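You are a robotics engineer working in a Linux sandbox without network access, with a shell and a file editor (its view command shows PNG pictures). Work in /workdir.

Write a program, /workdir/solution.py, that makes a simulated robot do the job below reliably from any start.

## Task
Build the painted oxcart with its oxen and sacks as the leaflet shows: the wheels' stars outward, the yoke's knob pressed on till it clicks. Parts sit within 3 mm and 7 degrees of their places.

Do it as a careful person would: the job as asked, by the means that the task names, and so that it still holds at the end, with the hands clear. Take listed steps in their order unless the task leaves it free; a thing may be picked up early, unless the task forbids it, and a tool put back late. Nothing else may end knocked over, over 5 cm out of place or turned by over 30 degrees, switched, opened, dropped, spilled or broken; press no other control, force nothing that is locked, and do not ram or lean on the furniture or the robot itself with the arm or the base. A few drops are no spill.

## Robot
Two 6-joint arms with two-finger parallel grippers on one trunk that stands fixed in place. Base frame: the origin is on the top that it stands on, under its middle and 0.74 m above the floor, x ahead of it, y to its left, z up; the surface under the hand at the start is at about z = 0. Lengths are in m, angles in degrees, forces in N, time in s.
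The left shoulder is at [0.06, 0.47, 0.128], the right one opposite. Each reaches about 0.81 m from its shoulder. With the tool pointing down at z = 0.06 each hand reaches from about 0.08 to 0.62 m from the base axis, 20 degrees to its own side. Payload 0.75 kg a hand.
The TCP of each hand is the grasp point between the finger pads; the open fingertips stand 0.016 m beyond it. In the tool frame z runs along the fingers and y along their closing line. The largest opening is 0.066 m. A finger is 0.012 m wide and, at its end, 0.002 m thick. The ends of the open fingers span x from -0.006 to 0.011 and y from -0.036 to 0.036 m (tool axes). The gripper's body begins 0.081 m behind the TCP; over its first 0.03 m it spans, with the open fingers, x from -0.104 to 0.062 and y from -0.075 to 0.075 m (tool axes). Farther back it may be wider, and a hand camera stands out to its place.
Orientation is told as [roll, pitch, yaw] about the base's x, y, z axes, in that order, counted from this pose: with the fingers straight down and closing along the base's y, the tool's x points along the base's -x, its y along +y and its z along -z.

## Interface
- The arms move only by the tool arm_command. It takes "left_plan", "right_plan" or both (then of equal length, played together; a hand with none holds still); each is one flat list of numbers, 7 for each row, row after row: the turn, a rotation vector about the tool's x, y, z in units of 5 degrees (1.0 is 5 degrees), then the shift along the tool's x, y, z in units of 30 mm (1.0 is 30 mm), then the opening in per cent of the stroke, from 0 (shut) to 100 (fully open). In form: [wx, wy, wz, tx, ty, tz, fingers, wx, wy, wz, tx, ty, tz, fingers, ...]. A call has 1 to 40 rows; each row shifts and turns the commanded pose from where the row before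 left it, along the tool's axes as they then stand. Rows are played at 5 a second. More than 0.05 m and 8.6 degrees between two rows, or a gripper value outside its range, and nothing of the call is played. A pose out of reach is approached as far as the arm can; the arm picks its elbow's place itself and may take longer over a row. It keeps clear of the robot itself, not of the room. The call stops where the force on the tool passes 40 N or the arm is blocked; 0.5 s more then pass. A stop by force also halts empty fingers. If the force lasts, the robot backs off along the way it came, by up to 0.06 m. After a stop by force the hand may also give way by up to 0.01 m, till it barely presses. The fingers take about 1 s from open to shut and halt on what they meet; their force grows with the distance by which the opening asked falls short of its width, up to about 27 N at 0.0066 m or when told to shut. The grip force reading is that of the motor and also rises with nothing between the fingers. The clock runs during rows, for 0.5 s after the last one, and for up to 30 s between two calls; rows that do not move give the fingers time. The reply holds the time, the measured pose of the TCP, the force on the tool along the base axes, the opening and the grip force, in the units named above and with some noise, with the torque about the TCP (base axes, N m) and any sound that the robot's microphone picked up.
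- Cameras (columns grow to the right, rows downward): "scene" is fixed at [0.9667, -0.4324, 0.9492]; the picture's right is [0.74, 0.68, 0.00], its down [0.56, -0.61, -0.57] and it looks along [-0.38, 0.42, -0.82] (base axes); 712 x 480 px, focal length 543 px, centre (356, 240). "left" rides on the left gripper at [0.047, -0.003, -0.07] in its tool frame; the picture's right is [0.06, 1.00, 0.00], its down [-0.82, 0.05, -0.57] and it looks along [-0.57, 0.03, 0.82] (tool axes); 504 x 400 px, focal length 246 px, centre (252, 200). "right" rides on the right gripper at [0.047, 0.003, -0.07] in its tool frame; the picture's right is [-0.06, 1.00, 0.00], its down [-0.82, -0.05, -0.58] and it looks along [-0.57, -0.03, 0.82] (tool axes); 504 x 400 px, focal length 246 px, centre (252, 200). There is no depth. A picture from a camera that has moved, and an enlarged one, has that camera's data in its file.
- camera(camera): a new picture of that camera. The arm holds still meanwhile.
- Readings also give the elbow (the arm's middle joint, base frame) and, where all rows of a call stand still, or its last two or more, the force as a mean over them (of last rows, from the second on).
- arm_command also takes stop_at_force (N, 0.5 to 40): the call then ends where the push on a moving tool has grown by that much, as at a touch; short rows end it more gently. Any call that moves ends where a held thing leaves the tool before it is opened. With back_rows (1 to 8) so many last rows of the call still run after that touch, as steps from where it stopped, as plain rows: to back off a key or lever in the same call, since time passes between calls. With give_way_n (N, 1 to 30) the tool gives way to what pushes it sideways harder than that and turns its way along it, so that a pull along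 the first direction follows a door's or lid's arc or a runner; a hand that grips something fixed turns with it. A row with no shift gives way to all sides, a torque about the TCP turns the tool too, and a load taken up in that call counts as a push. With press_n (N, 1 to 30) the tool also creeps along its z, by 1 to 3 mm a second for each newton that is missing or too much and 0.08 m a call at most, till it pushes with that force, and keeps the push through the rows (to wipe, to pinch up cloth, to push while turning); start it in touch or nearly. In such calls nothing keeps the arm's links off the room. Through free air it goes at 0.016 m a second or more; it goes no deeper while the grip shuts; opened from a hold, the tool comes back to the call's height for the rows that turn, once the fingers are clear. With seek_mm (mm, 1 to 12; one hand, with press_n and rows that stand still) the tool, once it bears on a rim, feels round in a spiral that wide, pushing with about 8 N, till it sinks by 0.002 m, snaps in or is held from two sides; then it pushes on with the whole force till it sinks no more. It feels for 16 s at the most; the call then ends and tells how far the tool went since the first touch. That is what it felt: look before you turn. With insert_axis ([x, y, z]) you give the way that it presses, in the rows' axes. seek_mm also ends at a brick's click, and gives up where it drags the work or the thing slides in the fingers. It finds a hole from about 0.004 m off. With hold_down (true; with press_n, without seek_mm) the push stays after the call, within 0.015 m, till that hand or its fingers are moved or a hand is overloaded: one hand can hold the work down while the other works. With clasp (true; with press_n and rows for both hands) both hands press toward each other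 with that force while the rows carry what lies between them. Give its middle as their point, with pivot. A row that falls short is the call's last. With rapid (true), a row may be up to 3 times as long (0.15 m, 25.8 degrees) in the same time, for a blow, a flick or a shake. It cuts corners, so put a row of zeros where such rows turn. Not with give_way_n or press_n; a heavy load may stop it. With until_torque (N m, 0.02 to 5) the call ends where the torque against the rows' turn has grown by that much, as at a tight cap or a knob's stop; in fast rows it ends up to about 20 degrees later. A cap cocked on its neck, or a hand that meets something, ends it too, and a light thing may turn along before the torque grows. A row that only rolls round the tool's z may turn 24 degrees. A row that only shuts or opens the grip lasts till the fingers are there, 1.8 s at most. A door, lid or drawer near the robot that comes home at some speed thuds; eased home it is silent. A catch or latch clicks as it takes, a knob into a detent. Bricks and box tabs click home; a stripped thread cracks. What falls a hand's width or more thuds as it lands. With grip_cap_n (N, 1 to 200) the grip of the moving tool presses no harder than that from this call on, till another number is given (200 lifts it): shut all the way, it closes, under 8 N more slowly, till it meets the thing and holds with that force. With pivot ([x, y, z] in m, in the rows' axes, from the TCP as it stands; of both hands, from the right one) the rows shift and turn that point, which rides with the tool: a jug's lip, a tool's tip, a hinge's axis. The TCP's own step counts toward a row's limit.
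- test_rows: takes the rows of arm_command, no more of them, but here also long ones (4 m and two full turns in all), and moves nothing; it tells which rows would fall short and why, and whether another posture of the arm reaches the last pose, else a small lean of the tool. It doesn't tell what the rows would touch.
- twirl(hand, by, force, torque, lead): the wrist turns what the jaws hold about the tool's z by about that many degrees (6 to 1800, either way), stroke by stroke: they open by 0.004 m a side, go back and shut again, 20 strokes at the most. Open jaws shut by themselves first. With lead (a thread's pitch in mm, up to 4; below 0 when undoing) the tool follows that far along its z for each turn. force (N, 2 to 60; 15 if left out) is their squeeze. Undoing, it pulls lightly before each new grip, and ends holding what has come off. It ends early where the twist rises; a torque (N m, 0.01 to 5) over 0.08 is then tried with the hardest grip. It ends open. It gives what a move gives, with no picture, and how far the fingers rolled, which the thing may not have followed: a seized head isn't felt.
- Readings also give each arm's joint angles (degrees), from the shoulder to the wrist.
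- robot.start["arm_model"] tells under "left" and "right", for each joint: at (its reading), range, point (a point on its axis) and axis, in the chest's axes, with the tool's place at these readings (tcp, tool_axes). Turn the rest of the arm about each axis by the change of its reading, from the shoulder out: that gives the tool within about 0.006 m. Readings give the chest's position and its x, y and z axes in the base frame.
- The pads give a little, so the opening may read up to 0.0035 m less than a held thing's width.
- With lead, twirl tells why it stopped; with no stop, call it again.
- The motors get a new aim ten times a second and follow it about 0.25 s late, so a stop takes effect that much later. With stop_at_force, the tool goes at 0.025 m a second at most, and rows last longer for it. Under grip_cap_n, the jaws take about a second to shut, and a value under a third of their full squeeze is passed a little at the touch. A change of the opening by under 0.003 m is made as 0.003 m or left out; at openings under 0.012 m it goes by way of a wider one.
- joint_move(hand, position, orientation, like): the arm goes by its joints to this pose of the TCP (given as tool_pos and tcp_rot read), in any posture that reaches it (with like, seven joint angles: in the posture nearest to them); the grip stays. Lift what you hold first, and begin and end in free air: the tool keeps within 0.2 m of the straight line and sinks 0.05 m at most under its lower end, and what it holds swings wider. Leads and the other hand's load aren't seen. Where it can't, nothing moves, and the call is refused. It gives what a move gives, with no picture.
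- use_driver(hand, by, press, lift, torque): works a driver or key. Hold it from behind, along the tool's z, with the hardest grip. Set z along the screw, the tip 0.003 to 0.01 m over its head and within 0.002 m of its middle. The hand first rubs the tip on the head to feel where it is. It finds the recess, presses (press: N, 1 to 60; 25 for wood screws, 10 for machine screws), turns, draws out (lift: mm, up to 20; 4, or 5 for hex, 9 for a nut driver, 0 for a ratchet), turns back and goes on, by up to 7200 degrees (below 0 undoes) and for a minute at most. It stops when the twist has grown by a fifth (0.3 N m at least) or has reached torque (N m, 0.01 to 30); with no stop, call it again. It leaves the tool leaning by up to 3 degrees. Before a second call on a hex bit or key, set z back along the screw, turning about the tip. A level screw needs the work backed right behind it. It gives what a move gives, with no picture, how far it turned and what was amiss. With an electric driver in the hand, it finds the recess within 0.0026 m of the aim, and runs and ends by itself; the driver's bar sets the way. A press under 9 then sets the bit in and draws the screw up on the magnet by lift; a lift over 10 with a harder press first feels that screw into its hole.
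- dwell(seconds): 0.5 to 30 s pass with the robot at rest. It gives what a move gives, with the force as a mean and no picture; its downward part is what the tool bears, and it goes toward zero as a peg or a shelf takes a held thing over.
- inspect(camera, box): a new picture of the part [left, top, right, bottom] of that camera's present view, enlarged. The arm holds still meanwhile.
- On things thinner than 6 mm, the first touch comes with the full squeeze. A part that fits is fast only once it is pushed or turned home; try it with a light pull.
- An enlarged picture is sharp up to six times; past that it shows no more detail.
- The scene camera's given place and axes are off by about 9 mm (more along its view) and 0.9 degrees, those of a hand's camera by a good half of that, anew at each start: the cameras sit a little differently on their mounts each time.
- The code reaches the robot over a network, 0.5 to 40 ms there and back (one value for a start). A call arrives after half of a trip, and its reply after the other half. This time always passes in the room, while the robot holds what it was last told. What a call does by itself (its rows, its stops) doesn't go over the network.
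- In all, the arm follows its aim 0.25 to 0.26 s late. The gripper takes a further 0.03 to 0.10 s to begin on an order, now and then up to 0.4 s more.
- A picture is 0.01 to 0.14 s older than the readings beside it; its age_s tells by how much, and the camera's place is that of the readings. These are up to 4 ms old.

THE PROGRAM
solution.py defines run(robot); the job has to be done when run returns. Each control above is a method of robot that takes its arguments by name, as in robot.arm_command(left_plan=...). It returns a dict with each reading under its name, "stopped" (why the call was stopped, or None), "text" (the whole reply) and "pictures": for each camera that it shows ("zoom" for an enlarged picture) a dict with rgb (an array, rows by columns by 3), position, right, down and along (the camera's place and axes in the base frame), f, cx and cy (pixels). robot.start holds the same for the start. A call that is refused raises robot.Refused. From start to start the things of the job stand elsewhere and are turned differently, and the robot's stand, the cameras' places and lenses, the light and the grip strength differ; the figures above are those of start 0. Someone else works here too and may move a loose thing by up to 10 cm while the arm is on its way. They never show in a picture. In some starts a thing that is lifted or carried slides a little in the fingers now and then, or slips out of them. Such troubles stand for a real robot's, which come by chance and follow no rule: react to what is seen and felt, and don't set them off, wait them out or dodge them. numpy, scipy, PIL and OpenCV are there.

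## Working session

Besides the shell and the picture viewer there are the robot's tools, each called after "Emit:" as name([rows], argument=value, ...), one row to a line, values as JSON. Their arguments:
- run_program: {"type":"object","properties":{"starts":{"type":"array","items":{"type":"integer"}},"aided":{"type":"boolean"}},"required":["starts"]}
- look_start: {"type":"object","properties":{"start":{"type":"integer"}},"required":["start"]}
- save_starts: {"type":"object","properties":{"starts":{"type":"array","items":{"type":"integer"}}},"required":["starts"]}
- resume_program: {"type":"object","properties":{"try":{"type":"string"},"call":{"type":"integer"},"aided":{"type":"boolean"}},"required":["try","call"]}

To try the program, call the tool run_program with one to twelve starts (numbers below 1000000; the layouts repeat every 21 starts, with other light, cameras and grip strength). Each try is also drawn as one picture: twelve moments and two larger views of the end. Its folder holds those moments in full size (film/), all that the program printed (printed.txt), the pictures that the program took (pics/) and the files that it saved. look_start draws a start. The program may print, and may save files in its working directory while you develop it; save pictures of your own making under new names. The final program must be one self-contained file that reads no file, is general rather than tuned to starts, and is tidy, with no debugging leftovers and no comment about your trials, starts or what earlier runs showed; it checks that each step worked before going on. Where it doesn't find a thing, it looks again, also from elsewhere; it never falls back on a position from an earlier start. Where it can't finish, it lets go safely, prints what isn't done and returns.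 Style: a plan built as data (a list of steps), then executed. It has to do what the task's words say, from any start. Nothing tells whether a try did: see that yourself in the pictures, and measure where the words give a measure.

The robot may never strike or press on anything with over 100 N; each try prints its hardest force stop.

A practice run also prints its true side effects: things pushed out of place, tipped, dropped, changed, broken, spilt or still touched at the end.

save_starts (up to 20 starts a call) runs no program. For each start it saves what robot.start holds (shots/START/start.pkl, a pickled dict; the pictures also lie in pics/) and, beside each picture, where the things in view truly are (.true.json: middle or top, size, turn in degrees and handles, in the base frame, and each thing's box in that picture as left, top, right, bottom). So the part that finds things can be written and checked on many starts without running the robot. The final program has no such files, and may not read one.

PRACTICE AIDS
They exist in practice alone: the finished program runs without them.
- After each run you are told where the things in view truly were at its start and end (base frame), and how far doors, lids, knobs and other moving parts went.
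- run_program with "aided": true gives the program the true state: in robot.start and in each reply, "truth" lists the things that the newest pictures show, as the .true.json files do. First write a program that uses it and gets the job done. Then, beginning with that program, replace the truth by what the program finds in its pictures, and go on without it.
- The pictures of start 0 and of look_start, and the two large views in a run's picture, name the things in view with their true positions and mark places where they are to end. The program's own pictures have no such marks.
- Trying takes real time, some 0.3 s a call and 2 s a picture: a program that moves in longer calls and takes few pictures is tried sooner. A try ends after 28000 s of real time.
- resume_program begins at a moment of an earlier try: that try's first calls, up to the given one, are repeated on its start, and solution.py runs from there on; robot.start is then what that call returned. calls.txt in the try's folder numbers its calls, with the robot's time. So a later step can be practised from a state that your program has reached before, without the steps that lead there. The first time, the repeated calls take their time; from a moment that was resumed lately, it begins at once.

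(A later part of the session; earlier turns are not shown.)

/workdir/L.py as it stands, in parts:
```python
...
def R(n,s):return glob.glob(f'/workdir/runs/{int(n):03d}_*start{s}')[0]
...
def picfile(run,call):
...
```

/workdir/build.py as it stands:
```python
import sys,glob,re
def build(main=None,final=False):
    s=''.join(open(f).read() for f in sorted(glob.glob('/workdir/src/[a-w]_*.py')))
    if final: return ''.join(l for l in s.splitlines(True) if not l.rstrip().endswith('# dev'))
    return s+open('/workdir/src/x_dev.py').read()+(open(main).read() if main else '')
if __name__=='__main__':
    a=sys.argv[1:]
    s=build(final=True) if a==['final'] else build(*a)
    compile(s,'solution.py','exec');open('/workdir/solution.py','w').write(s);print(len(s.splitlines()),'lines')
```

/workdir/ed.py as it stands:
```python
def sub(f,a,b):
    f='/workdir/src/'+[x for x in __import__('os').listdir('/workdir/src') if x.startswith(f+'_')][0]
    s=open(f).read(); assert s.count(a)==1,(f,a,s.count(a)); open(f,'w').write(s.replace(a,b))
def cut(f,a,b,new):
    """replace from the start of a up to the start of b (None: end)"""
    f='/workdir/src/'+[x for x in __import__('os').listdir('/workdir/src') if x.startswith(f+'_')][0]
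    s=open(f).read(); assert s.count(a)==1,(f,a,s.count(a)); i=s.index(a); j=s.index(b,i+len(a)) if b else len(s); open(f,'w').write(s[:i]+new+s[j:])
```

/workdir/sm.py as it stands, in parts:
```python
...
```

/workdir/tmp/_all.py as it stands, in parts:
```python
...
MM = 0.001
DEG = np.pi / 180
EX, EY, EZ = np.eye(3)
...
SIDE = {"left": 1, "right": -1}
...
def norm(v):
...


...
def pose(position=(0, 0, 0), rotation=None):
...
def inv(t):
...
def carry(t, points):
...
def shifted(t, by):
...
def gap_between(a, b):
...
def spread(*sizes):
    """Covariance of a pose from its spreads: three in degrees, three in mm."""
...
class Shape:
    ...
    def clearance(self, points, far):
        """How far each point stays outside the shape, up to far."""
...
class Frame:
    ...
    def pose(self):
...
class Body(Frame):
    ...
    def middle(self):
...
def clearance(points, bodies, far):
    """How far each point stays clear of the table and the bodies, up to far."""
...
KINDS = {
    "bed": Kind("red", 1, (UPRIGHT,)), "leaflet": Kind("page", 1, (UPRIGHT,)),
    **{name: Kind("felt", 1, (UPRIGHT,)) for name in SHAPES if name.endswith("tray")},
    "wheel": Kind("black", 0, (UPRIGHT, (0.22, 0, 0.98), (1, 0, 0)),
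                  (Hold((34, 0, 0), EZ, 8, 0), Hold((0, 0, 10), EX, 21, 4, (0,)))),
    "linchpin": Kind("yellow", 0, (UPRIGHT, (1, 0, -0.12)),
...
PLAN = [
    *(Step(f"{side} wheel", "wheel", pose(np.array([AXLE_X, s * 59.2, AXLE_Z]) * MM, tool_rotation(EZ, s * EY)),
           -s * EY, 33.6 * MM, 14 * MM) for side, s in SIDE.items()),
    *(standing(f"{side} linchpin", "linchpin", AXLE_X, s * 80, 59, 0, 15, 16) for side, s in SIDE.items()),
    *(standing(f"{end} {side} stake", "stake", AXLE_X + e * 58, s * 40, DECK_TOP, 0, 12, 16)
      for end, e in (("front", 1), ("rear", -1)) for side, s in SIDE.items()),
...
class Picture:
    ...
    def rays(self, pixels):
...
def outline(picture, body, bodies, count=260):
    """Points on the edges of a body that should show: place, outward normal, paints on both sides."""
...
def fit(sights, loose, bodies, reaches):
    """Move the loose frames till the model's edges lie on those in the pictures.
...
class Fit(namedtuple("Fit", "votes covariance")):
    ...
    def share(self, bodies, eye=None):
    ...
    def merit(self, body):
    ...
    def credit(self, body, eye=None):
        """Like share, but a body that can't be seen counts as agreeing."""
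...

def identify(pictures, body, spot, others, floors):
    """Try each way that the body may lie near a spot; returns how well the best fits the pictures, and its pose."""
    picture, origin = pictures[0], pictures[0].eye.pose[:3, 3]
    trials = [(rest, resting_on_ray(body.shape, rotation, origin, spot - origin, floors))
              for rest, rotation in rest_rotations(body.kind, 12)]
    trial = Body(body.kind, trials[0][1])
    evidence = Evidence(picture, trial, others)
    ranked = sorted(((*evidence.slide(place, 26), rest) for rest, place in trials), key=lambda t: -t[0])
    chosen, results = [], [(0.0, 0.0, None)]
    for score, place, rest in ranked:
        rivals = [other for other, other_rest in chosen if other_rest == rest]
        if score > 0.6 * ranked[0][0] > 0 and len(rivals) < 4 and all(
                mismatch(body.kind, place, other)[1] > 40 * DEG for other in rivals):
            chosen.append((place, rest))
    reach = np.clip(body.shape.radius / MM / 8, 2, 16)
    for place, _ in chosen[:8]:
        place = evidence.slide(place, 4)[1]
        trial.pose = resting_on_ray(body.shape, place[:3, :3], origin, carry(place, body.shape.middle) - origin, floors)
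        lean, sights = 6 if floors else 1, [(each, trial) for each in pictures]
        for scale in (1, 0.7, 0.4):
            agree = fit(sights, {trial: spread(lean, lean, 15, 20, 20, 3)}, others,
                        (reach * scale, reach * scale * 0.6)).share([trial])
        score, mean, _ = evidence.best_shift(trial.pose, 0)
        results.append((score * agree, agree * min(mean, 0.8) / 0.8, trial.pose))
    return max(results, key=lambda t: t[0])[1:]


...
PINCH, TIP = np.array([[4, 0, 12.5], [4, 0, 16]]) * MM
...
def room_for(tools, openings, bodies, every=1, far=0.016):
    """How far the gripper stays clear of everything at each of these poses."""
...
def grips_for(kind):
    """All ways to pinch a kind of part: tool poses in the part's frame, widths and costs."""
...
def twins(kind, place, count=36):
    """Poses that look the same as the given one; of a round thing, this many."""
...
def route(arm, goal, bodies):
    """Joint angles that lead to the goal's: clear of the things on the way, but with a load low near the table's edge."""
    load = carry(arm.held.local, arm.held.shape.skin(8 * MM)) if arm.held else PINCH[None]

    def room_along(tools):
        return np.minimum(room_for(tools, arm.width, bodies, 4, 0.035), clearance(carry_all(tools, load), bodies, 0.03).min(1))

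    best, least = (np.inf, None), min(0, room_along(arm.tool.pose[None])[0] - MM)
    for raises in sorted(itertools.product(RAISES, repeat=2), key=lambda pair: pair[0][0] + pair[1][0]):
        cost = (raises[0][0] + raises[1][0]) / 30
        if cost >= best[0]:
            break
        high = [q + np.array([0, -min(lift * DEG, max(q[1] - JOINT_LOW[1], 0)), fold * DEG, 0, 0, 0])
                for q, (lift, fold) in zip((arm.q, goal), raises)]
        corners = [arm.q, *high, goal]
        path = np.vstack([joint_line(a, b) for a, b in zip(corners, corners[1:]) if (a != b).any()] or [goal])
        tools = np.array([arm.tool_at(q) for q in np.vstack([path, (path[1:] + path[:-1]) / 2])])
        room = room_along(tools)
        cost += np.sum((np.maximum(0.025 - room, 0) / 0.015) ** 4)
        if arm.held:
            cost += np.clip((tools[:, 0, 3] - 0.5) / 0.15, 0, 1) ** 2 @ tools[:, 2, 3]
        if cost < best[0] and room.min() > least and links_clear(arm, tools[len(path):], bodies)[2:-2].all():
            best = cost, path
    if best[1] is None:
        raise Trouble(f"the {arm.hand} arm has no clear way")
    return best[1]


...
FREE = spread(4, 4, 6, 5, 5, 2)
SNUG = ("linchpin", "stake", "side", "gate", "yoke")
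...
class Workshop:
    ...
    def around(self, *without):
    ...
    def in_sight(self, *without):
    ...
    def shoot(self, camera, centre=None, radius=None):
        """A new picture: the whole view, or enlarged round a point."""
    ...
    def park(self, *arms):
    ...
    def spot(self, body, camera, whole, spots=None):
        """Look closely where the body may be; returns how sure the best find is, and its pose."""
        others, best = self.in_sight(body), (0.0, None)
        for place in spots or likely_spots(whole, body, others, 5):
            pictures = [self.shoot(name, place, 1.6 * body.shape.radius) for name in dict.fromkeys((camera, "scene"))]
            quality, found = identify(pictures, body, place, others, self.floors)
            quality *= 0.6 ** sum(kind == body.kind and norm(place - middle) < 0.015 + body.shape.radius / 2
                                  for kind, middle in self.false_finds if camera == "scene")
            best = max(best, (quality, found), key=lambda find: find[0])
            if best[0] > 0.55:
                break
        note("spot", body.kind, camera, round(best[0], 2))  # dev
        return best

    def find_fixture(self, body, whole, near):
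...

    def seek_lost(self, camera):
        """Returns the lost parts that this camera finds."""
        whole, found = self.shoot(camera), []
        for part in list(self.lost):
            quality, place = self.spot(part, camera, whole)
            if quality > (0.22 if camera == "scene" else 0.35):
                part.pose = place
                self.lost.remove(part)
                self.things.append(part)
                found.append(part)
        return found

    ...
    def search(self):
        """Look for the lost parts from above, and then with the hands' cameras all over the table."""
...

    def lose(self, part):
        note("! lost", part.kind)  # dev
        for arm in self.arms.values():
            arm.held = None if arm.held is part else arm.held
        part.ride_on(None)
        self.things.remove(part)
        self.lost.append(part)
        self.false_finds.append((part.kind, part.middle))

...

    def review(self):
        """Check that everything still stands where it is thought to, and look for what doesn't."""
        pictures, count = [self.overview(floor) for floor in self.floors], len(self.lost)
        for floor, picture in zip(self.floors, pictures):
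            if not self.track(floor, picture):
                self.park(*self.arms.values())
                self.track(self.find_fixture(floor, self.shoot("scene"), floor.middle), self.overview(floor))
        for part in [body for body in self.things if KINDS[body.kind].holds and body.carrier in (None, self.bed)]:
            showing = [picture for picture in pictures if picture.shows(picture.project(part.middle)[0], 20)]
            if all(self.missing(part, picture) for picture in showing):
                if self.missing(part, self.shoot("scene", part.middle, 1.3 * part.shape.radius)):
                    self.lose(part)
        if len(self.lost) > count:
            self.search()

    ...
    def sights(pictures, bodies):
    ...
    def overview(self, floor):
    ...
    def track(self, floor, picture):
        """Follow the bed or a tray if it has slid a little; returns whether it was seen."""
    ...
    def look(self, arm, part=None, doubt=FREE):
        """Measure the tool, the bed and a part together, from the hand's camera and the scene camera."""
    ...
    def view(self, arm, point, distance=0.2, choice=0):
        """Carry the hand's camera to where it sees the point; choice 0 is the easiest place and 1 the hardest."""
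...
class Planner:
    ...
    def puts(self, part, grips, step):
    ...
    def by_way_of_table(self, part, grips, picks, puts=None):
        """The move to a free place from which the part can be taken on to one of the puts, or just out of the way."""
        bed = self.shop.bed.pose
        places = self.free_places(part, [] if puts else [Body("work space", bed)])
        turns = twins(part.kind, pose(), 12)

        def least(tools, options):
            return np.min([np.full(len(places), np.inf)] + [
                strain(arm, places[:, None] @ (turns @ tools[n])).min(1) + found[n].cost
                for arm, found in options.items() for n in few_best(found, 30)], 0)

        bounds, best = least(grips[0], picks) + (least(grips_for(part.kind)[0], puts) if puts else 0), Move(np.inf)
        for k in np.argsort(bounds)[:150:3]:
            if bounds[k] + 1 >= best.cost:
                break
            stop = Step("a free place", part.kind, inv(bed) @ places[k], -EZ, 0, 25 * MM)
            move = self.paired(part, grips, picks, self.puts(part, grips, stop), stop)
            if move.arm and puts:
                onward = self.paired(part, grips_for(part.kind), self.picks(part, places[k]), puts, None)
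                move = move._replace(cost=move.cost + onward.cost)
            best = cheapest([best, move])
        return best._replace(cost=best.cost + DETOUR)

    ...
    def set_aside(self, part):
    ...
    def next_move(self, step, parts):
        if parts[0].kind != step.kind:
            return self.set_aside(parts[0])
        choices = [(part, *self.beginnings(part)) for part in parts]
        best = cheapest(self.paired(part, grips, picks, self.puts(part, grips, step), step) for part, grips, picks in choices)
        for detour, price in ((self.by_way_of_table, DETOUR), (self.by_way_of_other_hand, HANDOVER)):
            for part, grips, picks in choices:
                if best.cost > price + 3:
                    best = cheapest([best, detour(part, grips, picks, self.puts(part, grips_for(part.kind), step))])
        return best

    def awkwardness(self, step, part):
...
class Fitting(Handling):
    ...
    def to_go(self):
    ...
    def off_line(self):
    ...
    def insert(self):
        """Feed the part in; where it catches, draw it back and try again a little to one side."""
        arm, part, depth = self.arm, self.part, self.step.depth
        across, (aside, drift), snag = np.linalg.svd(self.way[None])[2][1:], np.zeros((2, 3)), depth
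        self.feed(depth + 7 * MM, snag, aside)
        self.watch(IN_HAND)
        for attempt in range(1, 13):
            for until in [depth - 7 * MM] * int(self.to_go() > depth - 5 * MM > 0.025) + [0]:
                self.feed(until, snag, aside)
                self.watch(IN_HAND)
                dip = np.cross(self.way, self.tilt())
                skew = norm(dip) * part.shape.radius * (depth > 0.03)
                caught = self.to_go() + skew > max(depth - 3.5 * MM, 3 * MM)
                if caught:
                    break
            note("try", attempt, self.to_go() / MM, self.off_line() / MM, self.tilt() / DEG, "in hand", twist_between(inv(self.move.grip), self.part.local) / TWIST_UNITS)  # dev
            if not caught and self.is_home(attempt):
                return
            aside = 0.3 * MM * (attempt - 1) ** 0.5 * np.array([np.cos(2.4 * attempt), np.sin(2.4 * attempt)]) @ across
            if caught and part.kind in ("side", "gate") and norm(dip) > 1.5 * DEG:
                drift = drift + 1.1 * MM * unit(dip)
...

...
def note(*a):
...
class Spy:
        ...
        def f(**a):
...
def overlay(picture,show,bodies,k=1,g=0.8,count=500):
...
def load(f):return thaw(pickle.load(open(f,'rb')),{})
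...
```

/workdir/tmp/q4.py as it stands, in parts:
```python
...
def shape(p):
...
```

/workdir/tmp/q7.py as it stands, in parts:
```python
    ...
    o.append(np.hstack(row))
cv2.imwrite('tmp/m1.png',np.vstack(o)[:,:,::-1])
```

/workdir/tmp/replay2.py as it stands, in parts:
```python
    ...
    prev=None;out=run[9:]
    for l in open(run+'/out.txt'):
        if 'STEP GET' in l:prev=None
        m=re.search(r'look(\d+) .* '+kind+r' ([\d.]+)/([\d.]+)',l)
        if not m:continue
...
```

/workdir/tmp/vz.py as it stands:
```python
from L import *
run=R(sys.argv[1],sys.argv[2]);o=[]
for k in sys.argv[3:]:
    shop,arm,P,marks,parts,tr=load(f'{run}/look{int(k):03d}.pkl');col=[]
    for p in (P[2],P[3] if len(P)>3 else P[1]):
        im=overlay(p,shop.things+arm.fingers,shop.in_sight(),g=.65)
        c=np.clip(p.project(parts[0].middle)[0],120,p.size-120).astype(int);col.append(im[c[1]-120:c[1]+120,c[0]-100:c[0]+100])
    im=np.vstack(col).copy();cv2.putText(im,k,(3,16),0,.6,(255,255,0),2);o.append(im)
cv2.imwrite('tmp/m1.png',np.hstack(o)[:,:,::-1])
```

```bash
cd /workdir && cat > tmp/q8.py <<'EOF'
from L import *
import re
def pic(run,c,eye):
    p=picfile(run,c);return Picture(p,eye) if isinstance(p,dict) else p
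o=[]
for run in sorted(glob.glob('runs/01[67]_*')):
    last=None
    for l in open(run+'/out.txt'):
        m=re.search(r'look(\d+) ',l)
        if m:last=int(m[1])
        m=re.match(r'\[(\d+) \d+\] spot (linchpin|knob) (left|right) ([\d.]+)',l)
        if not m or not .3<float(m[4])<.6:continue
        shop,arm,P,_,_,tr=load(f'{run}/look{last:03d}.pkl');c=int(m[1]);res=[]
        shop.things=[t for t in shop.things if t.kind!=m[2]]
        for cc in range(c,c-10,-2):
            try:pics=[pic(run,cc-1,arm.eye),pic(run,cc,shop.scene)]
            except ValueError:break
            if pics[0].size[0]!=504 or pics[1].size[0]!=712 or pics[0].f<300:break
            r=pics[1].rays(pics[1].size/2);O=shop.scene.pose[:3,3];b=Body(m[2]);spot=O+r*(b.shape.middle[2]+.01-O[2])/r[2]
            q,pl=identify(pics,b,spot,shop.in_sight(),shop.floors)
            if q>.3:
                b.pose=pl;f=fit(shop.sights(pics,[b]),{b:FREE},shop.in_sight(),(6,4,2.5,1.5))
                im=cv2.resize(overlay(pics[0],[b],shop.in_sight())[:,52:452],(150,150),interpolation=cv2.INTER_AREA)
                cv2.putText(im,f'{q:.2f} {f.credit(b,arm.eye):.2f} {f.credit(b,shop.scene):.2f}',(2,14),0,.5,(255,255,0),1);o.append(im)
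o=o[:30];o+=[o[0]*0]*(-len(o)%10)
cv2.imwrite('tmp/m1.png',np.vstack([np.hstack(o[i:i+10]) for i in range(0,len(o),10)])[:,:,::-1])
EOF
./py tmp/q8.py
```

```text
(no output)
```

View /workdir/tmp/m1.png

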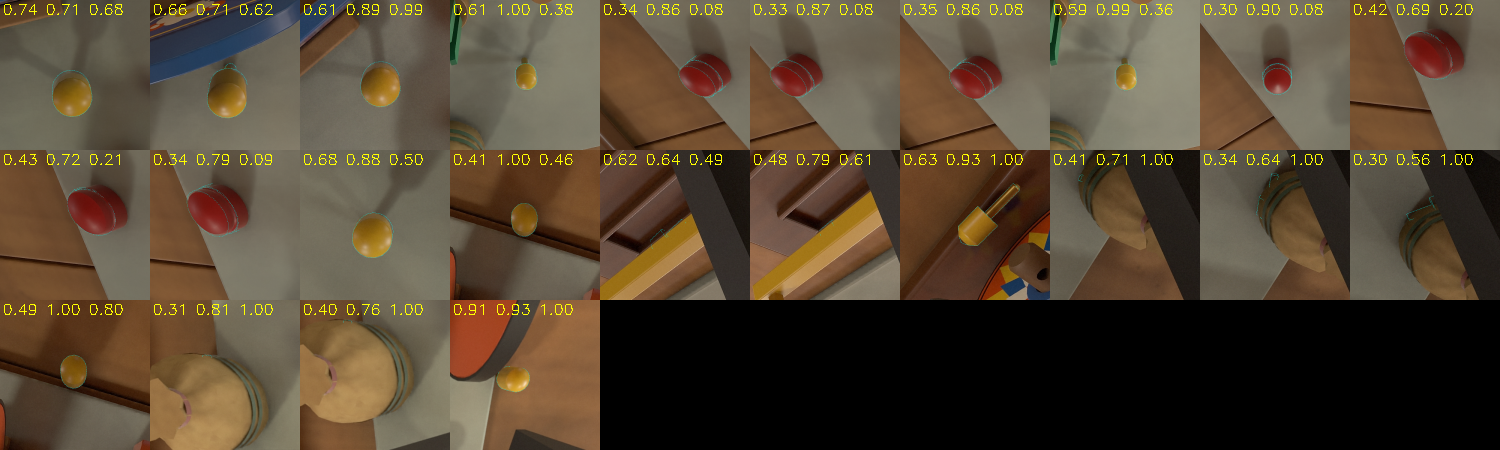

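```bash
cd /workdir && cat > tmp/ed1.py <<'EOF'
import sys;sys.path.insert(0,'/workdir')
from ed import *
sub('e','''            agree = fit(sights, {trial: spread(lean, lean, 15, 20, 20, 3)}, others,
                        (reach * scale, reach * scale * 0.6)).share([trial])
''','''            result = fit(sights, {trial: spread(lean, lean, 15, 20, 20, 3)}, others, (reach * scale, reach * scale * 0.6))
        agree = result.share([trial]) * in_plain_view(picture, trial, others)
''')
sub('e','def identify(','''def in_plain_view(picture, body, others):
    """1 if most of the body's outline shows, down to 0 if it is all hidden."""
    showing, whole = (outline(picture, body, bodies) for bodies in (others, []))
    return min(1, len(showing[0]) / (0.6 * len(whole[0]) + 1)) if whole else 0


def identify(''')
cut('h','    def seek_lost','    def lose(','''    def regain(self, part, place):
        part.pose = place
        self.lost.remove(part)
        self.things.append(part)

    def seek_lost(self, camera):
        whole, found = self.shoot(camera), []
        for part in list(self.lost):
            quality, place = self.spot(part, camera, whole)
            if quality > (0.22 if camera == "scene" else 0.33):
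                self.regain(part, place)
                found.append(part)
        for part in sorted(found, key=lambda part: part.middle[1]):
            self.confirm(part)

    def confirm(self, part, *guesses):
        """Check a find from a second side; it may turn out to lie otherwise, or not to be there."""
        for arm in sorted(self.arms.values(), key=lambda arm: norm(arm.shoulder - part.middle)):
            if not arm.held and self.view(arm, part.middle, 0.17 + part.shape.radius):
                break
        else:
            return
        self.look(arm)
        pictures, tries = [self.shoot(camera, part.middle, 1.6 * part.shape.radius) for camera in (arm.hand, "scene")], []
        for place in (part.pose, *guesses, identify(pictures, part, part.middle, self.in_sight(part), self.floors)[1]):
            if place is not None:
                part.pose = place
                result = fit(self.sights(pictures, [part]), {part: FREE}, self.in_sight(), (6, 4, 2.5, 1.5))
                tries.append((result.merit(part), result.share([part], arm.eye), part.pose))
        note("confirmed", part.kind, np.array([t[:2] for t in tries]).ravel())  # dev
        part.pose = max(tries, key=lambda t: t[0])[2]
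        if max(t[1] for t in tries) < (0.5 if part.kind in ("linchpin", "knob") else 0.22):
            self.lose(part)

    def search(self):
        """Look for the lost parts in the seats they were at, from above, and with the hands' cameras all over the table."""
        self.follow_floors()
        for part, step in itertools.product(list(self.lost), PLAN):
            last, seat = part.pose, self.bed.pose @ step.place
            if part in self.lost and part.kind == step.kind and gap_between(last, seat)[0] < step.depth + 0.012:
                self.regain(part, seat)
                self.confirm(part, last)
        if self.lost:
            self.park(*self.arms.values())
            self.seek_lost("scene")
        for (x, y), arm in itertools.product(((0.45, 0.36), (0.48, 0.14), (0.6, 0.34), (0.45, 0.52), (0.34, 0.12)), self.arms.values()):
            if self.lost and not arm.held and self.view(arm, np.array([x, y * SIDE[arm.hand], 0.02]), 0.3):
                self.look(arm)
                self.seek_lost(arm.hand)

''')
sub('h','''            quality *= 0.6 ** sum(kind == body.kind and norm(place - middle) < 0.015 + body.shape.radius / 2
                                  for kind, middle in self.false_finds if camera == "scene")''','''            quality *= (0.6 if camera == "scene" else 0.8) ** sum(
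                kind == body.kind and norm(place - middle) < 0.015 + body.shape.radius / 2 for kind, middle in self.false_finds)''')
cut('h','    def review(self)','        for part in [body for body in self.things if KINDS','''    def follow_floors(self):
        """Find the bed and the trays anew; returns a picture of each."""
        pictures = [self.overview(floor) for floor in self.floors]
        for floor, picture in zip(self.floors, pictures):
            if not self.track(floor, picture):
                self.park(*self.arms.values())
                self.track(self.find_fixture(floor, self.shoot("scene"), floor.middle), self.overview(floor))
        return pictures

    def review(self):
        """Check that everything still stands where it is thought to, and look for what doesn't."""
        pictures, count = self.follow_floors(), len(self.lost)
''')
sub('g','''        return np.minimum(room_for(tools, arm.width, bodies''','''        return np.minimum(room_for(tools, width, bodies''')
sub('g','''if arm.held else PINCH[None]
''','''if arm.held else PINCH[None]
    width = arm.width if arm.held else arm.opening
''')
sub('i','''inv(bed) @ places[k], -EZ, 0, 25 * MM)''','''inv(bed) @ shifted(places[k], EZ * drop), -EZ, 0, 25 * MM)''')
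sub('i','''        turns = twins(part.kind, pose(), 12)
''','''        turns, drop = twins(part.kind, pose(), 12), (2.5 if part.carrier else 1) * MM * (part.shape.radius < 0.04)
''')
sub('i','''self.puts(part, grips_for(part.kind), step))])
        return best
''','''self.puts(part, grips_for(part.kind), step))])
        return self.set_aside(parts[0]) if parts[0].carrier and not best.arm else best
''')
sub('j','''                caught = self.to_go() + skew > max(depth - 3.5 * MM, 3 * MM)
''','''                beside = part.kind in SNUG and depth > 0 and norm(self.off_line()) > 5 * MM
                caught = beside or self.to_go() + skew > max(depth - 3.5 * MM, 3 * MM)
''')
EOF
python3 tmp/ed1.py
./py sm.py 17 0 3 5 7 | sed 's/<[0-9]* L[0-9]* ! push \([a-z]*\)[^>]*>/<p\1>/g' | grep -v "GET [a-z ]* [LR] [0-9.]*:$" | grep -v PRESS | cut -c1-260
```

```text
== 017_start0
112 L18 GET left wheel STOP sack L 7.92:
133 L21 PUT left wheel STOP sack L 8.12: 0.5 => 1d 0.6 -0.2 0.8 <pleaflet> <pbed> <pbed> <pbed>
285 L32 PUT left wheel L 0.28: -0.5 => 0d 0.5 -0.6 1.7
350 L40 PUT right wheel R 0.31: 0.2 => 0d 0.5 -0.1 0.9
413 L48 PUT left linchpin L 0.67: -1.0 => 3d 0.6 0.3 1.1
478 L55 PUT right linchpin R 0.49: -0.2 => 2d -0.5 0.4 0.6
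547 L62 PUT front left stake L 0.36: 0.4 => 0d 0.3 -0.3 0.1
608 L69 PUT front right stake R 0.45: -0.3 => 1d 0.0 0.5 -0.2
671 L76 PUT rear left stake L 0.22: -0.3 => 0d 0.1 0.4 -0.0
732 L83 PUT rear right stake R 0.24: -0.2 => 0d 0.4 0.0 0.3
791 L90 PUT left side L 0.59: 1.3 => 1d 0.1 -1.5 1.3
861 L98 PUT right side R 0.81: 1.1 => 1d -1.4 1.7 -0.1
930 L106 PUT front gate L 0.55: 0.6 => 1d 0.5 0.0 -0.1
1004 L114 PUT rear gate R 0.4: 0.4 => 0d 0.5 -0.2 0.1
1073 L122 PUT front sack L 0.79: 0.3 0.2 => 2d -1.5 1.2 0.3
1149 L130 PUT rear sack R 0.6: -0.1 -0.0 => 2d 0.2 0.6 0.4
1200 L135 GET white ox STOP white ox R 12.25:
1222 L138 PUT white ox STOP white ox R 6.11: 1.1 => 1d 1.0 -0.2 1.2
1257 L142 GET white ox R 2.16: <1272 L144 HEARD stopped in row 4 (right hand): the held thing left the tool; the comm> <1272 L144 TROUBLE the right arm was stopped: stopped in row 4 (right hand): the held > <1272 L144 ! lost white ox>
1310 L148 PUT white ox R 1.24: 1.8 => 1d -0.6 -0.3 1.9
1364 L155 PUT black ox L 3.62: 2.9 0.7 => 1d -0.7 -0.0 0.2
1433 L163 PUT yoke R 5.63: 1.5 => 1d -0.1 -0.6 0.0
1502 L170 PUT knob L 1.66: 2.3 => 2d -0.1 0.1 1.8
== 017_start3
142 L19 GET left wheel STOP black ox L 11.69:
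164 L22 PUT left wheel HAND L 8.56:
186 L25 PUT left wheel STOP black ox R 3.12: 1.6 => 1d -0.7 1.3 1.1 <pleaflet> <pbed> <pbed>
304 L35 PUT left wheel L 0.28: 32.2 0.3 => 0d 0.8 0.3 1.4
389 L44 PUT right wheel R 0.37: 32.0 0.7 => 1d 0.0 0.2 1.8
478 L53 PUT left linchpin L 0.73: 0.8 => 4d -0.8 0.2 0.2
544 L60 PUT right linchpin R 0.61: 0.2 => 4d -0.7 0.2 1.4
612 L67 PUT front left stake L 0.59: 0.5 => 0d -0.5 0.4 0.1
686 L74 PUT front right stake R 0.36: 0.3 => 0d -0.1 -0.3 0.3
752 L81 PUT rear left stake L 0.29: -0.2 => 0d 0.9 0.2 0.4
815 L88 PUT rear right stake R 0.33: -0.5 => 0d 0.2 -0.0 -0.5
873 L95 PUT left side L 0.76: 0.8 => 1d -0.1 -0.0 0.2
942 L103 PUT right side R 0.56: 0.7 => 1d 0.2 0.6 0.5
1009 L111 PUT front gate R 0.71: 0.1 => 0d 0.6 -0.2 -0.4
1086 L119 PUT rear gate L 0.48: 0.3 => 1d 0.1 -0.4 0.0
1156 L127 PUT front sack R 0.69: 1.3 1.2 1.6 1.9 1.3 2.3 => 1d 2.7 4.9 0.3
1272 L139 PUT front sack L 1.8: 0.7 0.5 => 1d 1.9 1.0 0.7
1339 L147 PUT front sack R 1.2: 0.8 0.9 => 1d -1.4 -0.4 0.8
1418 L155 PUT rear sack L 1.0: -0.1 0.3 => 2d 0.3 -1.3 0.1
1471 L160 GET white ox STOP white ox R 5.72:
1490 L163 PUT white ox STOP white ox R 4.89: 0.8 => 0d 0.3 -0.8 0.6
1538 L170 PUT white ox R 1.2: 2.5 2.5 2.6 => 1d -1.5 -0.4 1.0
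1608 L176 GET black ox STOP black ox R 8.84:
1626 L179 PUT black ox STOP black ox R 6.37: 0.5 => 0d 0.1 0.2 0.6
1675 L186 PUT black ox STOP black ox L 5.11: -0.7 => 1d -1.6 -0.5 -1.0
1726 L193 PUT black ox L 1.1: <1727 L193 HEARD stopped in row 1 (left hand): the held thing left the tool; the comma> <1727 L193 TROUBLE the left arm was stopped: stopped in row 1 (left hand): the held th> <1727 L193 ! lost black ox>
1767 L197 PUT black ox L 2.96: 4.9 6.1 5.0 1.1 => 12d -0.7 -2.2 3.1
1860 L207 PUT black ox L 5.04: 1.1 => 0d -1.4 -1.3 0.1
1916 L214 PUT yoke R 1.26: 0.7 => 1d -0.8 -0.4 -0.2
1982 L221 PUT knob L 2.49: 1.5 => 2d 0.8 -0.0 2.0
== 017_start5 <118 L18 ! lost sack> <pleaflet> <pbed> <pbed> <pbed> <pbed>
272 L27 PUT left wheel R 0.84: -0.1 => 0d -0.4 0.1 1.5
345 L35 PUT right wheel L 0.69: -0.1 => 0d -0.5 -0.2 1.2
416 L43 PUT left linchpin R 1.04: 13.5 15.9 0.4 => 2d -0.2 -0.1 0.6
512 L52 PUT right linchpin L 0.72: 0.0 => 4d 0.6 -0.9 0.8
588 L59 PUT front left stake R 0.87: 0.2 => 0d 0.1 -0.6 0.4
649 L66 PUT front right stake L 0.55: -0.2 => 0d -0.0 0.4 0.1
714 L73 PUT rear left stake R 2.93: 2.3 => 0d 0.1 -0.2 0.1
779 L80 PUT rear right stake L 2.32: 11.3 -0.7 => 0d 0.5 0.7 -0.4
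865 L88 PUT left side R 1.53: -0.2 => 0d -0.8 -0.9 1.4
931 L96 PUT right side L 2.1: 0.6 => 1d -1.3 -0.6 2.1
1004 L104 PUT front gate R 1.44: 0.5 => 1d 0.2 -0.0 1.1 <pbed>
1097 L113 PUT rear gate L 1.86: 0.6 => 1d -0.4 1.0 -0.1
1175 L121 PUT front sack R 1.48: 0.7 => 1d -0.6 -1.0 0.5
1236 L128 PUT rear sack L 0.99: 1.0 => 1d 1.1 0.7 0.5
1301 L135 PUT white ox R 2.35: 11.8 9.7 9.3 9.3 9.5 9.3 9.4 11.3 9.1 <1435 L146 HEARD stopped in row 1 (right hand): the force on the tool passed its limit> <1435 L146 TROUBLE the right arm was stopped: stopped in row 1 (right hand): the force> <1441 L146 ! lo
1444 L146 PUT white ox R 1.5: 6.3 6.7 14.0 <1488 L151 HEARD stopped in row 3 (right hand): the force on the tool passed its limit> <1488 L151 TROUBLE the right arm was stopped: stopped in row 3 (right hand): the force>
1493 L151 PUT white ox R 3.68: <1509 L153 HEARD stopped in row 4 (right hand): the force on the tool passed its limit> <1509 L153 TROUBLE the right arm was stopped: stopped in row 4 (right hand): the force>
1514 L153 PUT white ox STOP white ox R 5.04: 0.8 => 1d -0.3 -15.4 1.0
1563 L160 PUT white ox R 1.22: 6.9 1.3 => 1d 0.1 0.3 1.2 <pbed>
1665 L169 PUT black ox STOP black ox L 5.93: -0.2 => 1d -1.5 0.9 -1.1
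1716 L176 PUT black ox L 3.04: 8.2 4.2 4.7 7.1 7.7 6.7 8.4 3.3 9.0 8.4 6.2 7.4 <1898 L190 TROUBLE the black ox doesn't go in>
1903 L190 PUT black ox L 5.75: 0.4 => 12d -0.5 -1.6 3.4
1956 L197 PUT black ox R 2.04: 0.6 => 1d 0.4 -0.9 -1.2
2011 L204 PUT yoke R 1.25: 0.1 => 0d -0.6 -0.1 0.6
2084 L211 PUT knob L 0.12: 1.2 => 2d 0.3 0.0 1.2
== 017_start7 <pleaflet> <pleaflet> <pleaflet> <pleaflet> <pleaflet> <pbed> <pbed>
290 L28 PUT left wheel L 0.26: -0.3 => 0d 0.8 0.1 1.4
356 L36 PUT right wheel R 0.31: -0.6 => 0d 0.3 1.1 2.3
433 L45 PUT left linchpin L 0.55: 9.9 <470 L48 HEARD stopped in row 6 (left hand): the force on the tool passed its limit > <470 L48 TROUBLE the left arm was stopped: stopped in row 6 (left hand): the force o>
475 L48 PUT left linchpin L 1.19: -3.9 => 2d -0.7 -0.3 1.3
546 L55 PUT right linchpin R 0.7: 0.9 => 4d 0.6 0.4 2.0
612 L62 PUT front left stake L 0.33: 11.5 1.9 => 1d -0.8 -0.1 -1.1
692 L70 PUT front right stake R 0.65: -0.1 => 0d 0.5 0.5 0.1
760 L77 PUT rear left stake L 0.24: 0.2 => 0d 0.5 0.1 -0.3
829 L84 PUT rear right stake R 0.25: -0.1 => 1d 0.3 0.5 -0.1
892 L91 PUT left side L 0.72: 2.0 => 1d 0.4 0.5 0.1
976 L99 PUT right side R 0.57: 1.0 => 1d 0.5 0.9 0.7
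1055 L107 PUT front gate L 0.55: -0.4 => 1d 0.8 -1.6 1.1
1142 L115 PUT rear gate R 0.42: 1.0 => 0d -0.4 -0.4 -0.2
1221 L123 PUT front sack L 0.87: 0.7 0.2 0.1 => 2d -1.2 -0.3 0.2
1311 L132 PUT rear sack R 0.94: 0.5 0.3 0.3 -0.3 0.9 0.2 0.6 1.0 => 1d 1.2 2.6 -0.0
1437 L146 PUT rear sack L 1.52: 0.1 0.9 0.3 => 1d -1.5 -0.7 -0.9
1514 L155 PUT white ox R 1.39: 1.9 => 1d -0.5 0.1 0.9
1556 L159 GET black ox STOP black ox L 5.59:
1578 L162 PUT black ox STOP black ox L 4.79: 1.9 => 1d -0.1 0.6 0.2
1626 L169 PUT black ox L 1.4: 1.4 => 12d -0.5 -2.3 3.2
1682 L177 PUT black ox L 2.65: <1683 L177 HEARD stopped in row 4 (left hand): the held thing left the tool; the comma> <1683 L177 TROUBLE the left arm was stopped: stopped in row 4 (left hand): the held th> <1683 L177 ! lost black ox>
1718 L181 PUT black ox STOP black ox L 5.78: -0.1 => 0d -0.6 0.4 -0.6
1770 L188 PUT black ox L 2.07: 0.5 => 11d -0.6 0.1 2.8
1826 L196 PUT black ox L 3.59: 2.8 1.2 => 0d -0.0 0.9 1.3 <pbed>
1898 L202 GET yoke R 4.22: <1912 L204 TROUBLE the jaws didn't get hold of the yoke> <1918 L204 ! lost yoke>
1950 L208 PUT yoke R 1.55: 0.6 => 1d 0.2 -0.3 -0.3
1987 L212 GET knob STOP knob L 8.08:
2009 L215 PUT knob STOP knob L 6.32: -0.0 => 8d 3.1 -1.0 -1.8
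2064 L222 PUT knob L 5.49: 3.4 4.7 10.0 3.4 => 4d 0.1 0.1 1.9
```

```bash
cd /workdir && for a in "0 1257 1272" "3 1700 1727" "7 1660 1683"; do set -- $a; awk -v a=$2 -v b=$3 '{n=substr($1,2)+0} n>=a && n<=b' runs/017_start$1/out.txt | grep -v "TROUBLE\|lost\|HEARD" | cut -c1-150; awk -v b=$3 '$1>=b-9 && $1<=b' runs/017_start$1/trace.txt | sed 's/\] \[[^]]*\] w/] w/; s/ b \[.*\]//' | cut -c1-130; done; cat > tmp/vh.py <<'EOF'
from L import *
o=[]
for a in sys.argv[2:]:
    s,k=a.split(':');shop,arm,P,marks,parts,tr=load(f'{R(sys.argv[1],s)}/look{int(k):03d}.pkl');col=[]
    for p in (P[2] if len(P)>2 else P[0],P[1]):
        im=overlay(p,shop.things+arm.fingers,shop.in_sight(),g=.6);h,w=im.shape[:2];im=im[:,(w-h)//2:(w+h)//2] if w>600 else im[40:360,92:412]
        col.append(cv2.resize(im,(300,300),interpolation=cv2.INTER_AREA))
    im=np.vstack(col).copy();cv2.putText(im,a,(3,16),0,.6,(255,255,0),2);o.append(im)
cv2.imwrite('tmp/m1.png',np.hstack(o)[:,:,::-1])
EOF
./py tmp/vh.py 17 0:144 3:193 7:177 5:140 5:183
```

```text
[1257 1173] STEP GET white ox  R 2.16 z [ 0.34  0.28 -0.9 ] x [-0.94  0.08 -0.33]
[1261 1183] look143 right dtool [ 0.12 -0.22 -0.02  0.09 -0.7   2.05] share 0.83 0.76 white ox 0.73/0.87
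[1266 1186] look144 right dtool [-0.16  0.03 -0.06 -0.05  0.23 -1.11] share 0.81 0.77 white ox 0.79/0.73
[1269 1191] grasp miss [-0.22  0.09  0.04] width 27.6 27.0
1263 right [ 462.93 -216.09   98.06] w 0.0551 0.1 F [1.1, -0.1, 3.0]  
1267 right [ 461.39 -214.85   88.01] w 0.0551 0.1 F [16.3, 7.2, 0.7]  
1268 right [ 460.19 -214.17   80.53] w 0.0551 0.0 F [2.6, 0.4, 3.9]  
1269 right [ 460.32 -213.66   80.27] w 0.0276 27.5 F [6.8, 1.7, 7.4]  
1270 right [ 460.59 -213.6    85.96] w 0.0273 27.2 F [-0.3, -0.1, -7.1]  
1271 right [ 461.1  -213.41   96.64] w 0.0273 27.0 F [-0.8, 0.2, -7.5]  
1272 right [ 460.34 -213.06  117.45] w 0.0 18.8 F [4.4, 2.0, 1.8] stopped in row 4 (right hand): the held thing left the tool; the
[1702 1613] look190 left dtool [-0.07  0.08 -0.13  0.21  0.16 -0.44] share 0.91 0.81 black ox 0.54/0.92
[1702 1613] left at [-0.61  0.17  0.01 -1.56 -0.49 -0.98]
[1705 1613] STEP GET black ox  L 2.96 z [ 0.48 -0.3  -0.83] x [-0.87 -0.03 -0.49]
[1709 1615] look191 left dtool [ 0.08 -0.04 -0.01  0.25 -0.04 -0.01] share 0.9 0.78 black ox 0.52/0.91
[1714 1618] look192 left dtool [ 0.04  0.02  0.01 -0.32 -0.26  0.36] share 0.88 0.8 black ox 0.51/0.92
[1720 1624] grasp miss [-0.93 -0.28 -0.28] width 27.3 27.0
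[1726 1628] catch up [  27.  -95. -112.  -87. -112.  -86. -120.  -82. -147.  -86.  -76.  -46.    1.]
[1726 1628] look193 left dtool [ 0.24  0.04  0.35 -0.55 -1.62 -0.25] share 0.79 0.74 black ox 0.12/0.37
[1726 1628] in hand [-5.58 -1.7  -0.56  3.82  6.88  1.77]
[1726 1628] STEP PUT black ox  L 1.1 z [ 0.44 -0.4  -0.81] x [-0.88 -0.01 -0.47]
1718 left [553.39 208.24  79.02] w 0.0549 0.0 F [12.9, -6.4, -1.5]  
1719 left [551.77 207.83  76.98] w 0.0549 0.0 F [-3.2, 0.9, 2.2]  
1720 left [552.17 208.4   76.96] w 0.0273 32.8 F [-1.9, 0.2, 4.9]  
1721 left [551.46 208.89  81.82] w 0.0273 32.7 F [0.6, -0.2, -8.5]  
1722 left [551.02 208.77  92.54] w 0.0273 32.7 F [1.0, 0.7, -8.0]  
1723 left [552.26 208.37 113.59] w 0.024 0.1 F [0.6, 0.1, -8.0]  
1727 left [551.72 206.45 113.64] w 0.0 25.8 F [5.2, -2.4, 2.2] stopped in row 1 (left hand): the held thing left the tool; the com
[1661 1626] track bed [0.69 0.75] [-0.09 -0.29  0.39]
[1661 1626] look174 left dtool [ 0.11 -0.3   0.41 -1.5   0.26  0.5 ] share 0.47 0.77 black ox 0.76/0.82
[1664 1626] STEP GET black ox  L 2.46 z [ 0.2  -0.19 -0.96] x [0.98 0.13 0.17]
[1668 1633] track bed [0.57 0.66 0.62] [ 0.35  0.16 -0.64]
[1668 1633] look175 left dtool [ 0.08 -0.06 -0.2  -0.15 -0.18  0.04] share 0.77 0.8 black ox 0.77/0.87
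[1673 1637] track bed [0.61 0.67 0.63] [ 0.53  0.04 -0.68]
[1673 1637] look176 left dtool [-0.15 -0.05  0.11  0.27  0.07 -0.12] share 0.79 0.81 black ox 0.69/0.87
[1676 1641] grasp miss [-0.38 -0.2   0.85] width 27.1 27.0
[1682 1645] track bed [0.61 0.66 0.66] [0.02 0.02 0.32]
[1682 1645] look177 left dtool [ 0.14  0.03  0.02 -0.21 -0.18  0.02] share 0.72 0.77 black ox 0.81/0.78
[1682 1645] in hand [ 0.99  1.08 -0.14  0.7  -1.24 -0.17]
[1682 1645] STEP PUT black ox  L 2.65 z [ 0.18 -0.21 -0.96] x [0.98 0.12 0.16]
1674 left [487.12  78.29  89.97] w 0.055 0.1 F [-1.8, 3.0, 2.5]  
1675 left [489.08  77.2   86.28] w 0.055 0.1 F [1.8, -0.3, 4.9]  
1676 left [489.49  77.01  85.77] w 0.0271 33.7 F [-0.6, 0.3, 4.6]  
1677 left [489.62  76.79  91.38] w 0.0271 33.2 F [2.0, -2.1, -7.6]  
1678 left [489.07  77.77 101.45] w 0.0271 33.5 F [-1.1, 1.1, -8.6]  
1679 left [488.92  78.34 120.46] w 0.0271 32.5 F [-0.9, 0.4, -8.2]  
1683 left [490.66  71.27 118.03] w 0.0 20.9 F [-1.4, 1.5, -0.6] stopped in row 4 (left hand): the held thing left the tool; the co
```

View /workdir/tmp/m1.png

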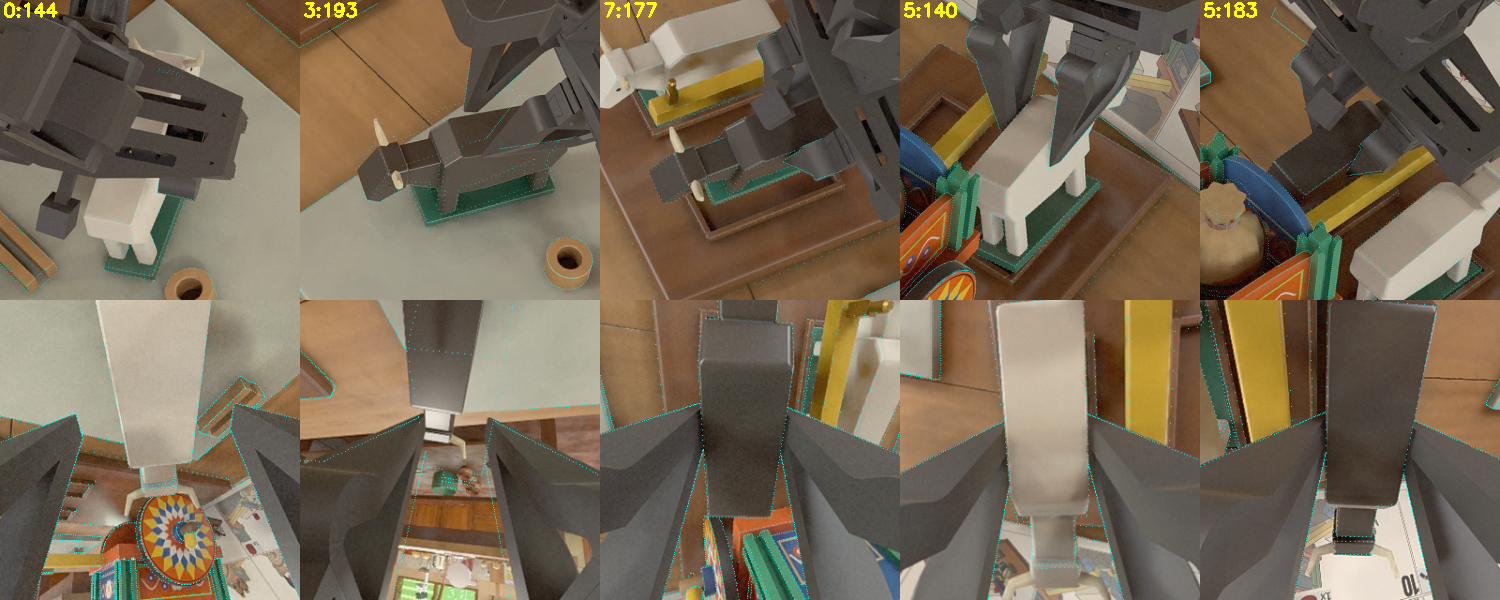

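```bash
cd /workdir && awk '{n=substr($1,2)+0} n>=1301 && n<=1345' runs/017_start5/out.txt | grep -v "track\|catch" | cut -c1-140; cat > tmp/q3.py <<'EOF'
from L import *
o=[]
for s,k in ((5,140),(5,183)):
    shop,arm,P,marks,parts,tr=load(f'{R(17,s)}/look{k:03d}.pkl')
    o.append(overlay(P[0],shop.things+arm.fingers,shop.in_sight(),g=.6))
    print([(b.kind,round(room_for(arm.tool.pose[None],arm.width,[b])[0]/MM,1)) for b in shop.around(parts[0]) if room_for(arm.tool.pose[None],arm.width,[b])[0]<.007],arm.q/DEG,shop.leaflet.pose[:3,3],
      [round(shop.leaflet.shape.clearance(carry(inv(shop.leaflet.pose)@l.pose,np.outer(np.linspace(0,.3,20),EZ)),.1).min()*1000) for l in arm.links])
cv2.imwrite('tmp/m1.png',np.hstack(o)[:,:,::-1])
EOF
./py tmp/q3.py
```

```text
[1301 1246] look135 right dtool [-0.05  0.05  0.03 -0.26 -0.14 -0.3 ] share 0.96 0.79 white ox 0.57/0.84
[1301 1246] in hand [ 3.61  0.15 -0.16  1.46 -2.93 -1.33]
[1301 1246] STEP PUT white ox  R 2.35 z [ 0.31  0.27 -0.91] x [0.94 0.06 0.33]
[1305 1252] look136 right dtool [-0.36 -0.12  0.08  0.73  0.67  1.07] share 0.87 0.8 white ox 0.72/0.88
[1307 1256]   feed 18.93 [1.   0.66 0.  ] [-0.13  0.    0.12]
[1308 1257]   feed 14.99 [-0.47  4.78  0.  ] [ 0.67 -0.47  0.13]
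[1309 1258]   feed 16.16 [-2.81  3.05 -0.  ] [ 0.73 -0.18  0.23]
[1310 1260]   feed 16.05 [-3.28  2.72 -0.  ] [0.44 0.13 0.33]
[1311 1261]   feed 15.11 [-2.   4.6  0. ] [ 1.05 -0.08  0.06]
[1312 1262]   feed 14.95 [-1.82  3.6   0.  ] [ 0.55  0.09 -0.25]
[1313 1263]   feed 14.73 [-1.51  3.81  0.  ] [ 0.58 -0.01 -0.23]
[1314 1264]   feed 13.7 [-1.52  4.29  0.  ] [ 0.64 -0.34  0.63]
[1315 1265]   feed 13.7 [-1.5  4.1  0. ] [ 0.65 -0.29  0.59]
[1316 1266]   feed 13.7 [-1.42  3.54  0.  ] [ 0.57 -0.27  0.3 ]
[1317 1267]   feed 13.59 [-1.44  2.92  0.  ] [ 0.47 -0.28  0.35]
[1320 1267] look137 right dtool [-0.08  0.07  0.07  0.27  0.26 -0.08] share 0.76 0.79 white ox 0.72/0.89
[1321 1269]   feed 14.82 [-0.09 -1.02 -0.  ] [ 0.52  0.1  -0.21]
[1322 1270]   feed 11.97 [ 0.26 -0.11  0.  ] [ 0.03 -0.29  0.23]
[1323 1271]   feed 11.81 [0.38 0.1  0.  ] [ 0.12 -0.18  0.06]
[1324 1272]   feed 11.73 [0.27 0.41 0.  ] [ 0.23 -0.02  0.08]
[1325 1273]   feed 11.48 [1.26 0.96 0.  ] [ 0.28 -0.51 -0.1 ]
[1328 1273] look138 right dtool [-0.05  0.06  0.07  0.16  0.    0.31] share 0.86 0.79 white ox 0.70/0.87
[1328 1273] try 1 11.83 [2.05 7.08 0.01] [ 0.19 -0.43 -1.42] in hand [ 0.77 -0.22  0.92  0.7  -1.24 -1.21]
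[1331 1277]   feed 11.97 [ 2.76 -1.57  0.  ] [-0.2  -0.5  -0.06]
[1332 1278]   feed 10.78 [ 2.29 -0.11  0.  ] [ 0.01 -0.6   0.21]
[1333 1279]   feed 10.56 [ 2.28 -0.32  0.  ] [-0.21 -0.49  0.23]
[1334 1280]   feed 10.4 [ 0.41 -1.91 -0.  ] [-0.44  0.1   0.27]
[1335 1281]   feed 10.51 [ 0.5  -1.77 -0.  ] [-0.33  0.01  0.3 ]
[1336 1282]   feed 9.86 [2.3  0.05 0.  ] [ 0.35 -0.48  0.43]
[1337 1283]   feed 9.75 [ 2.37 -0.1   0.  ] [ 0.15 -0.28  0.06]
[1338 1284]   feed 9.59 [2.71 0.31 0.  ] [ 0.33 -0.3  -0.09]
[1339 1285]   feed 9.51 [3.   1.13 0.  ] [ 0.54 -0.38 -0.11]
[1342 1285] look139 right dtool [-0.04  0.02  0.01  0.31 -0.02  0.28] share 0.86 0.79 white ox 0.72/0.86
[1342 1285] try 2 9.74 [ 4.17 10.11  0.01] [ 0.5  -0.56 -2.18] in hand [ 0.73 -0.02  0.87  0.84 -1.16 -1.13]
[1345 1289]   feed 10.44 [0.41 0.87 0.  ] [-0.16 -0.22  0.12]
[('bed', np.float64(1.2)), ('left tray', np.float64(6.9)), ('right tray', np.float64(6.9)), ('side', np.float64(6.9)), ('gate', np.float64(6.9)), ('wheel', np.float64(6.9)), ('stake', np.float64(6.9)), ('stake', np.float64(6.9)), ('side', np.float64(6.9)), ('gate', np.float64(6.9)), ('wheel', np.float64(6.9)), ('stake', np.float64(6.9)), ('stake', np.float64(6.9)), ('leaflet', np.float64(6.9)), ('black ox', np.float64(6.9)), ('yoke', np.float64(6.9)), ('sack', np.float64(6.9)), ('linchpin', np.float64(6.9)), ('linchpin', np.float64(6.9)), ('knob', np.float64(6.9)), ('sack', np.float64(6.9))] [  65.4    32.43  -17.53  -10.89   51.82 -117.1 ] [0.25 0.04 0.  ] [100, 100]
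[('bed', np.float64(0.4)), ('left tray', np.float64(6.9)), ('right tray', np.float64(6.9)), ('side', np.float64(6.9)), ('gate', np.float64(6.9)), ('wheel', np.float64(6.9)), ('stake', np.float64(6.9)), ('stake', np.float64(6.9)), ('side', np.float64(6.9)), ('gate', np.float64(6.9)), ('wheel', np.float64(6.9)), ('stake', np.float64(6.9)), ('stake', np.float64(6.9)), ('leaflet', np.float64(6.9)), ('white ox', np.float64(6.9)), ('sack', np.float64(6.9)), ('linchpin', np.float64(6.9)), ('linchpin', np.float64(6.9)), ('knob', np.float64(6.9)), ('sack', np.float64(6.9)), ('yoke', np.float64(6.9))] [-55.46  30.91 -17.59  -9.35  65.17 125.6 ] [0.25 0.04 0.  ] [100, 100]
```

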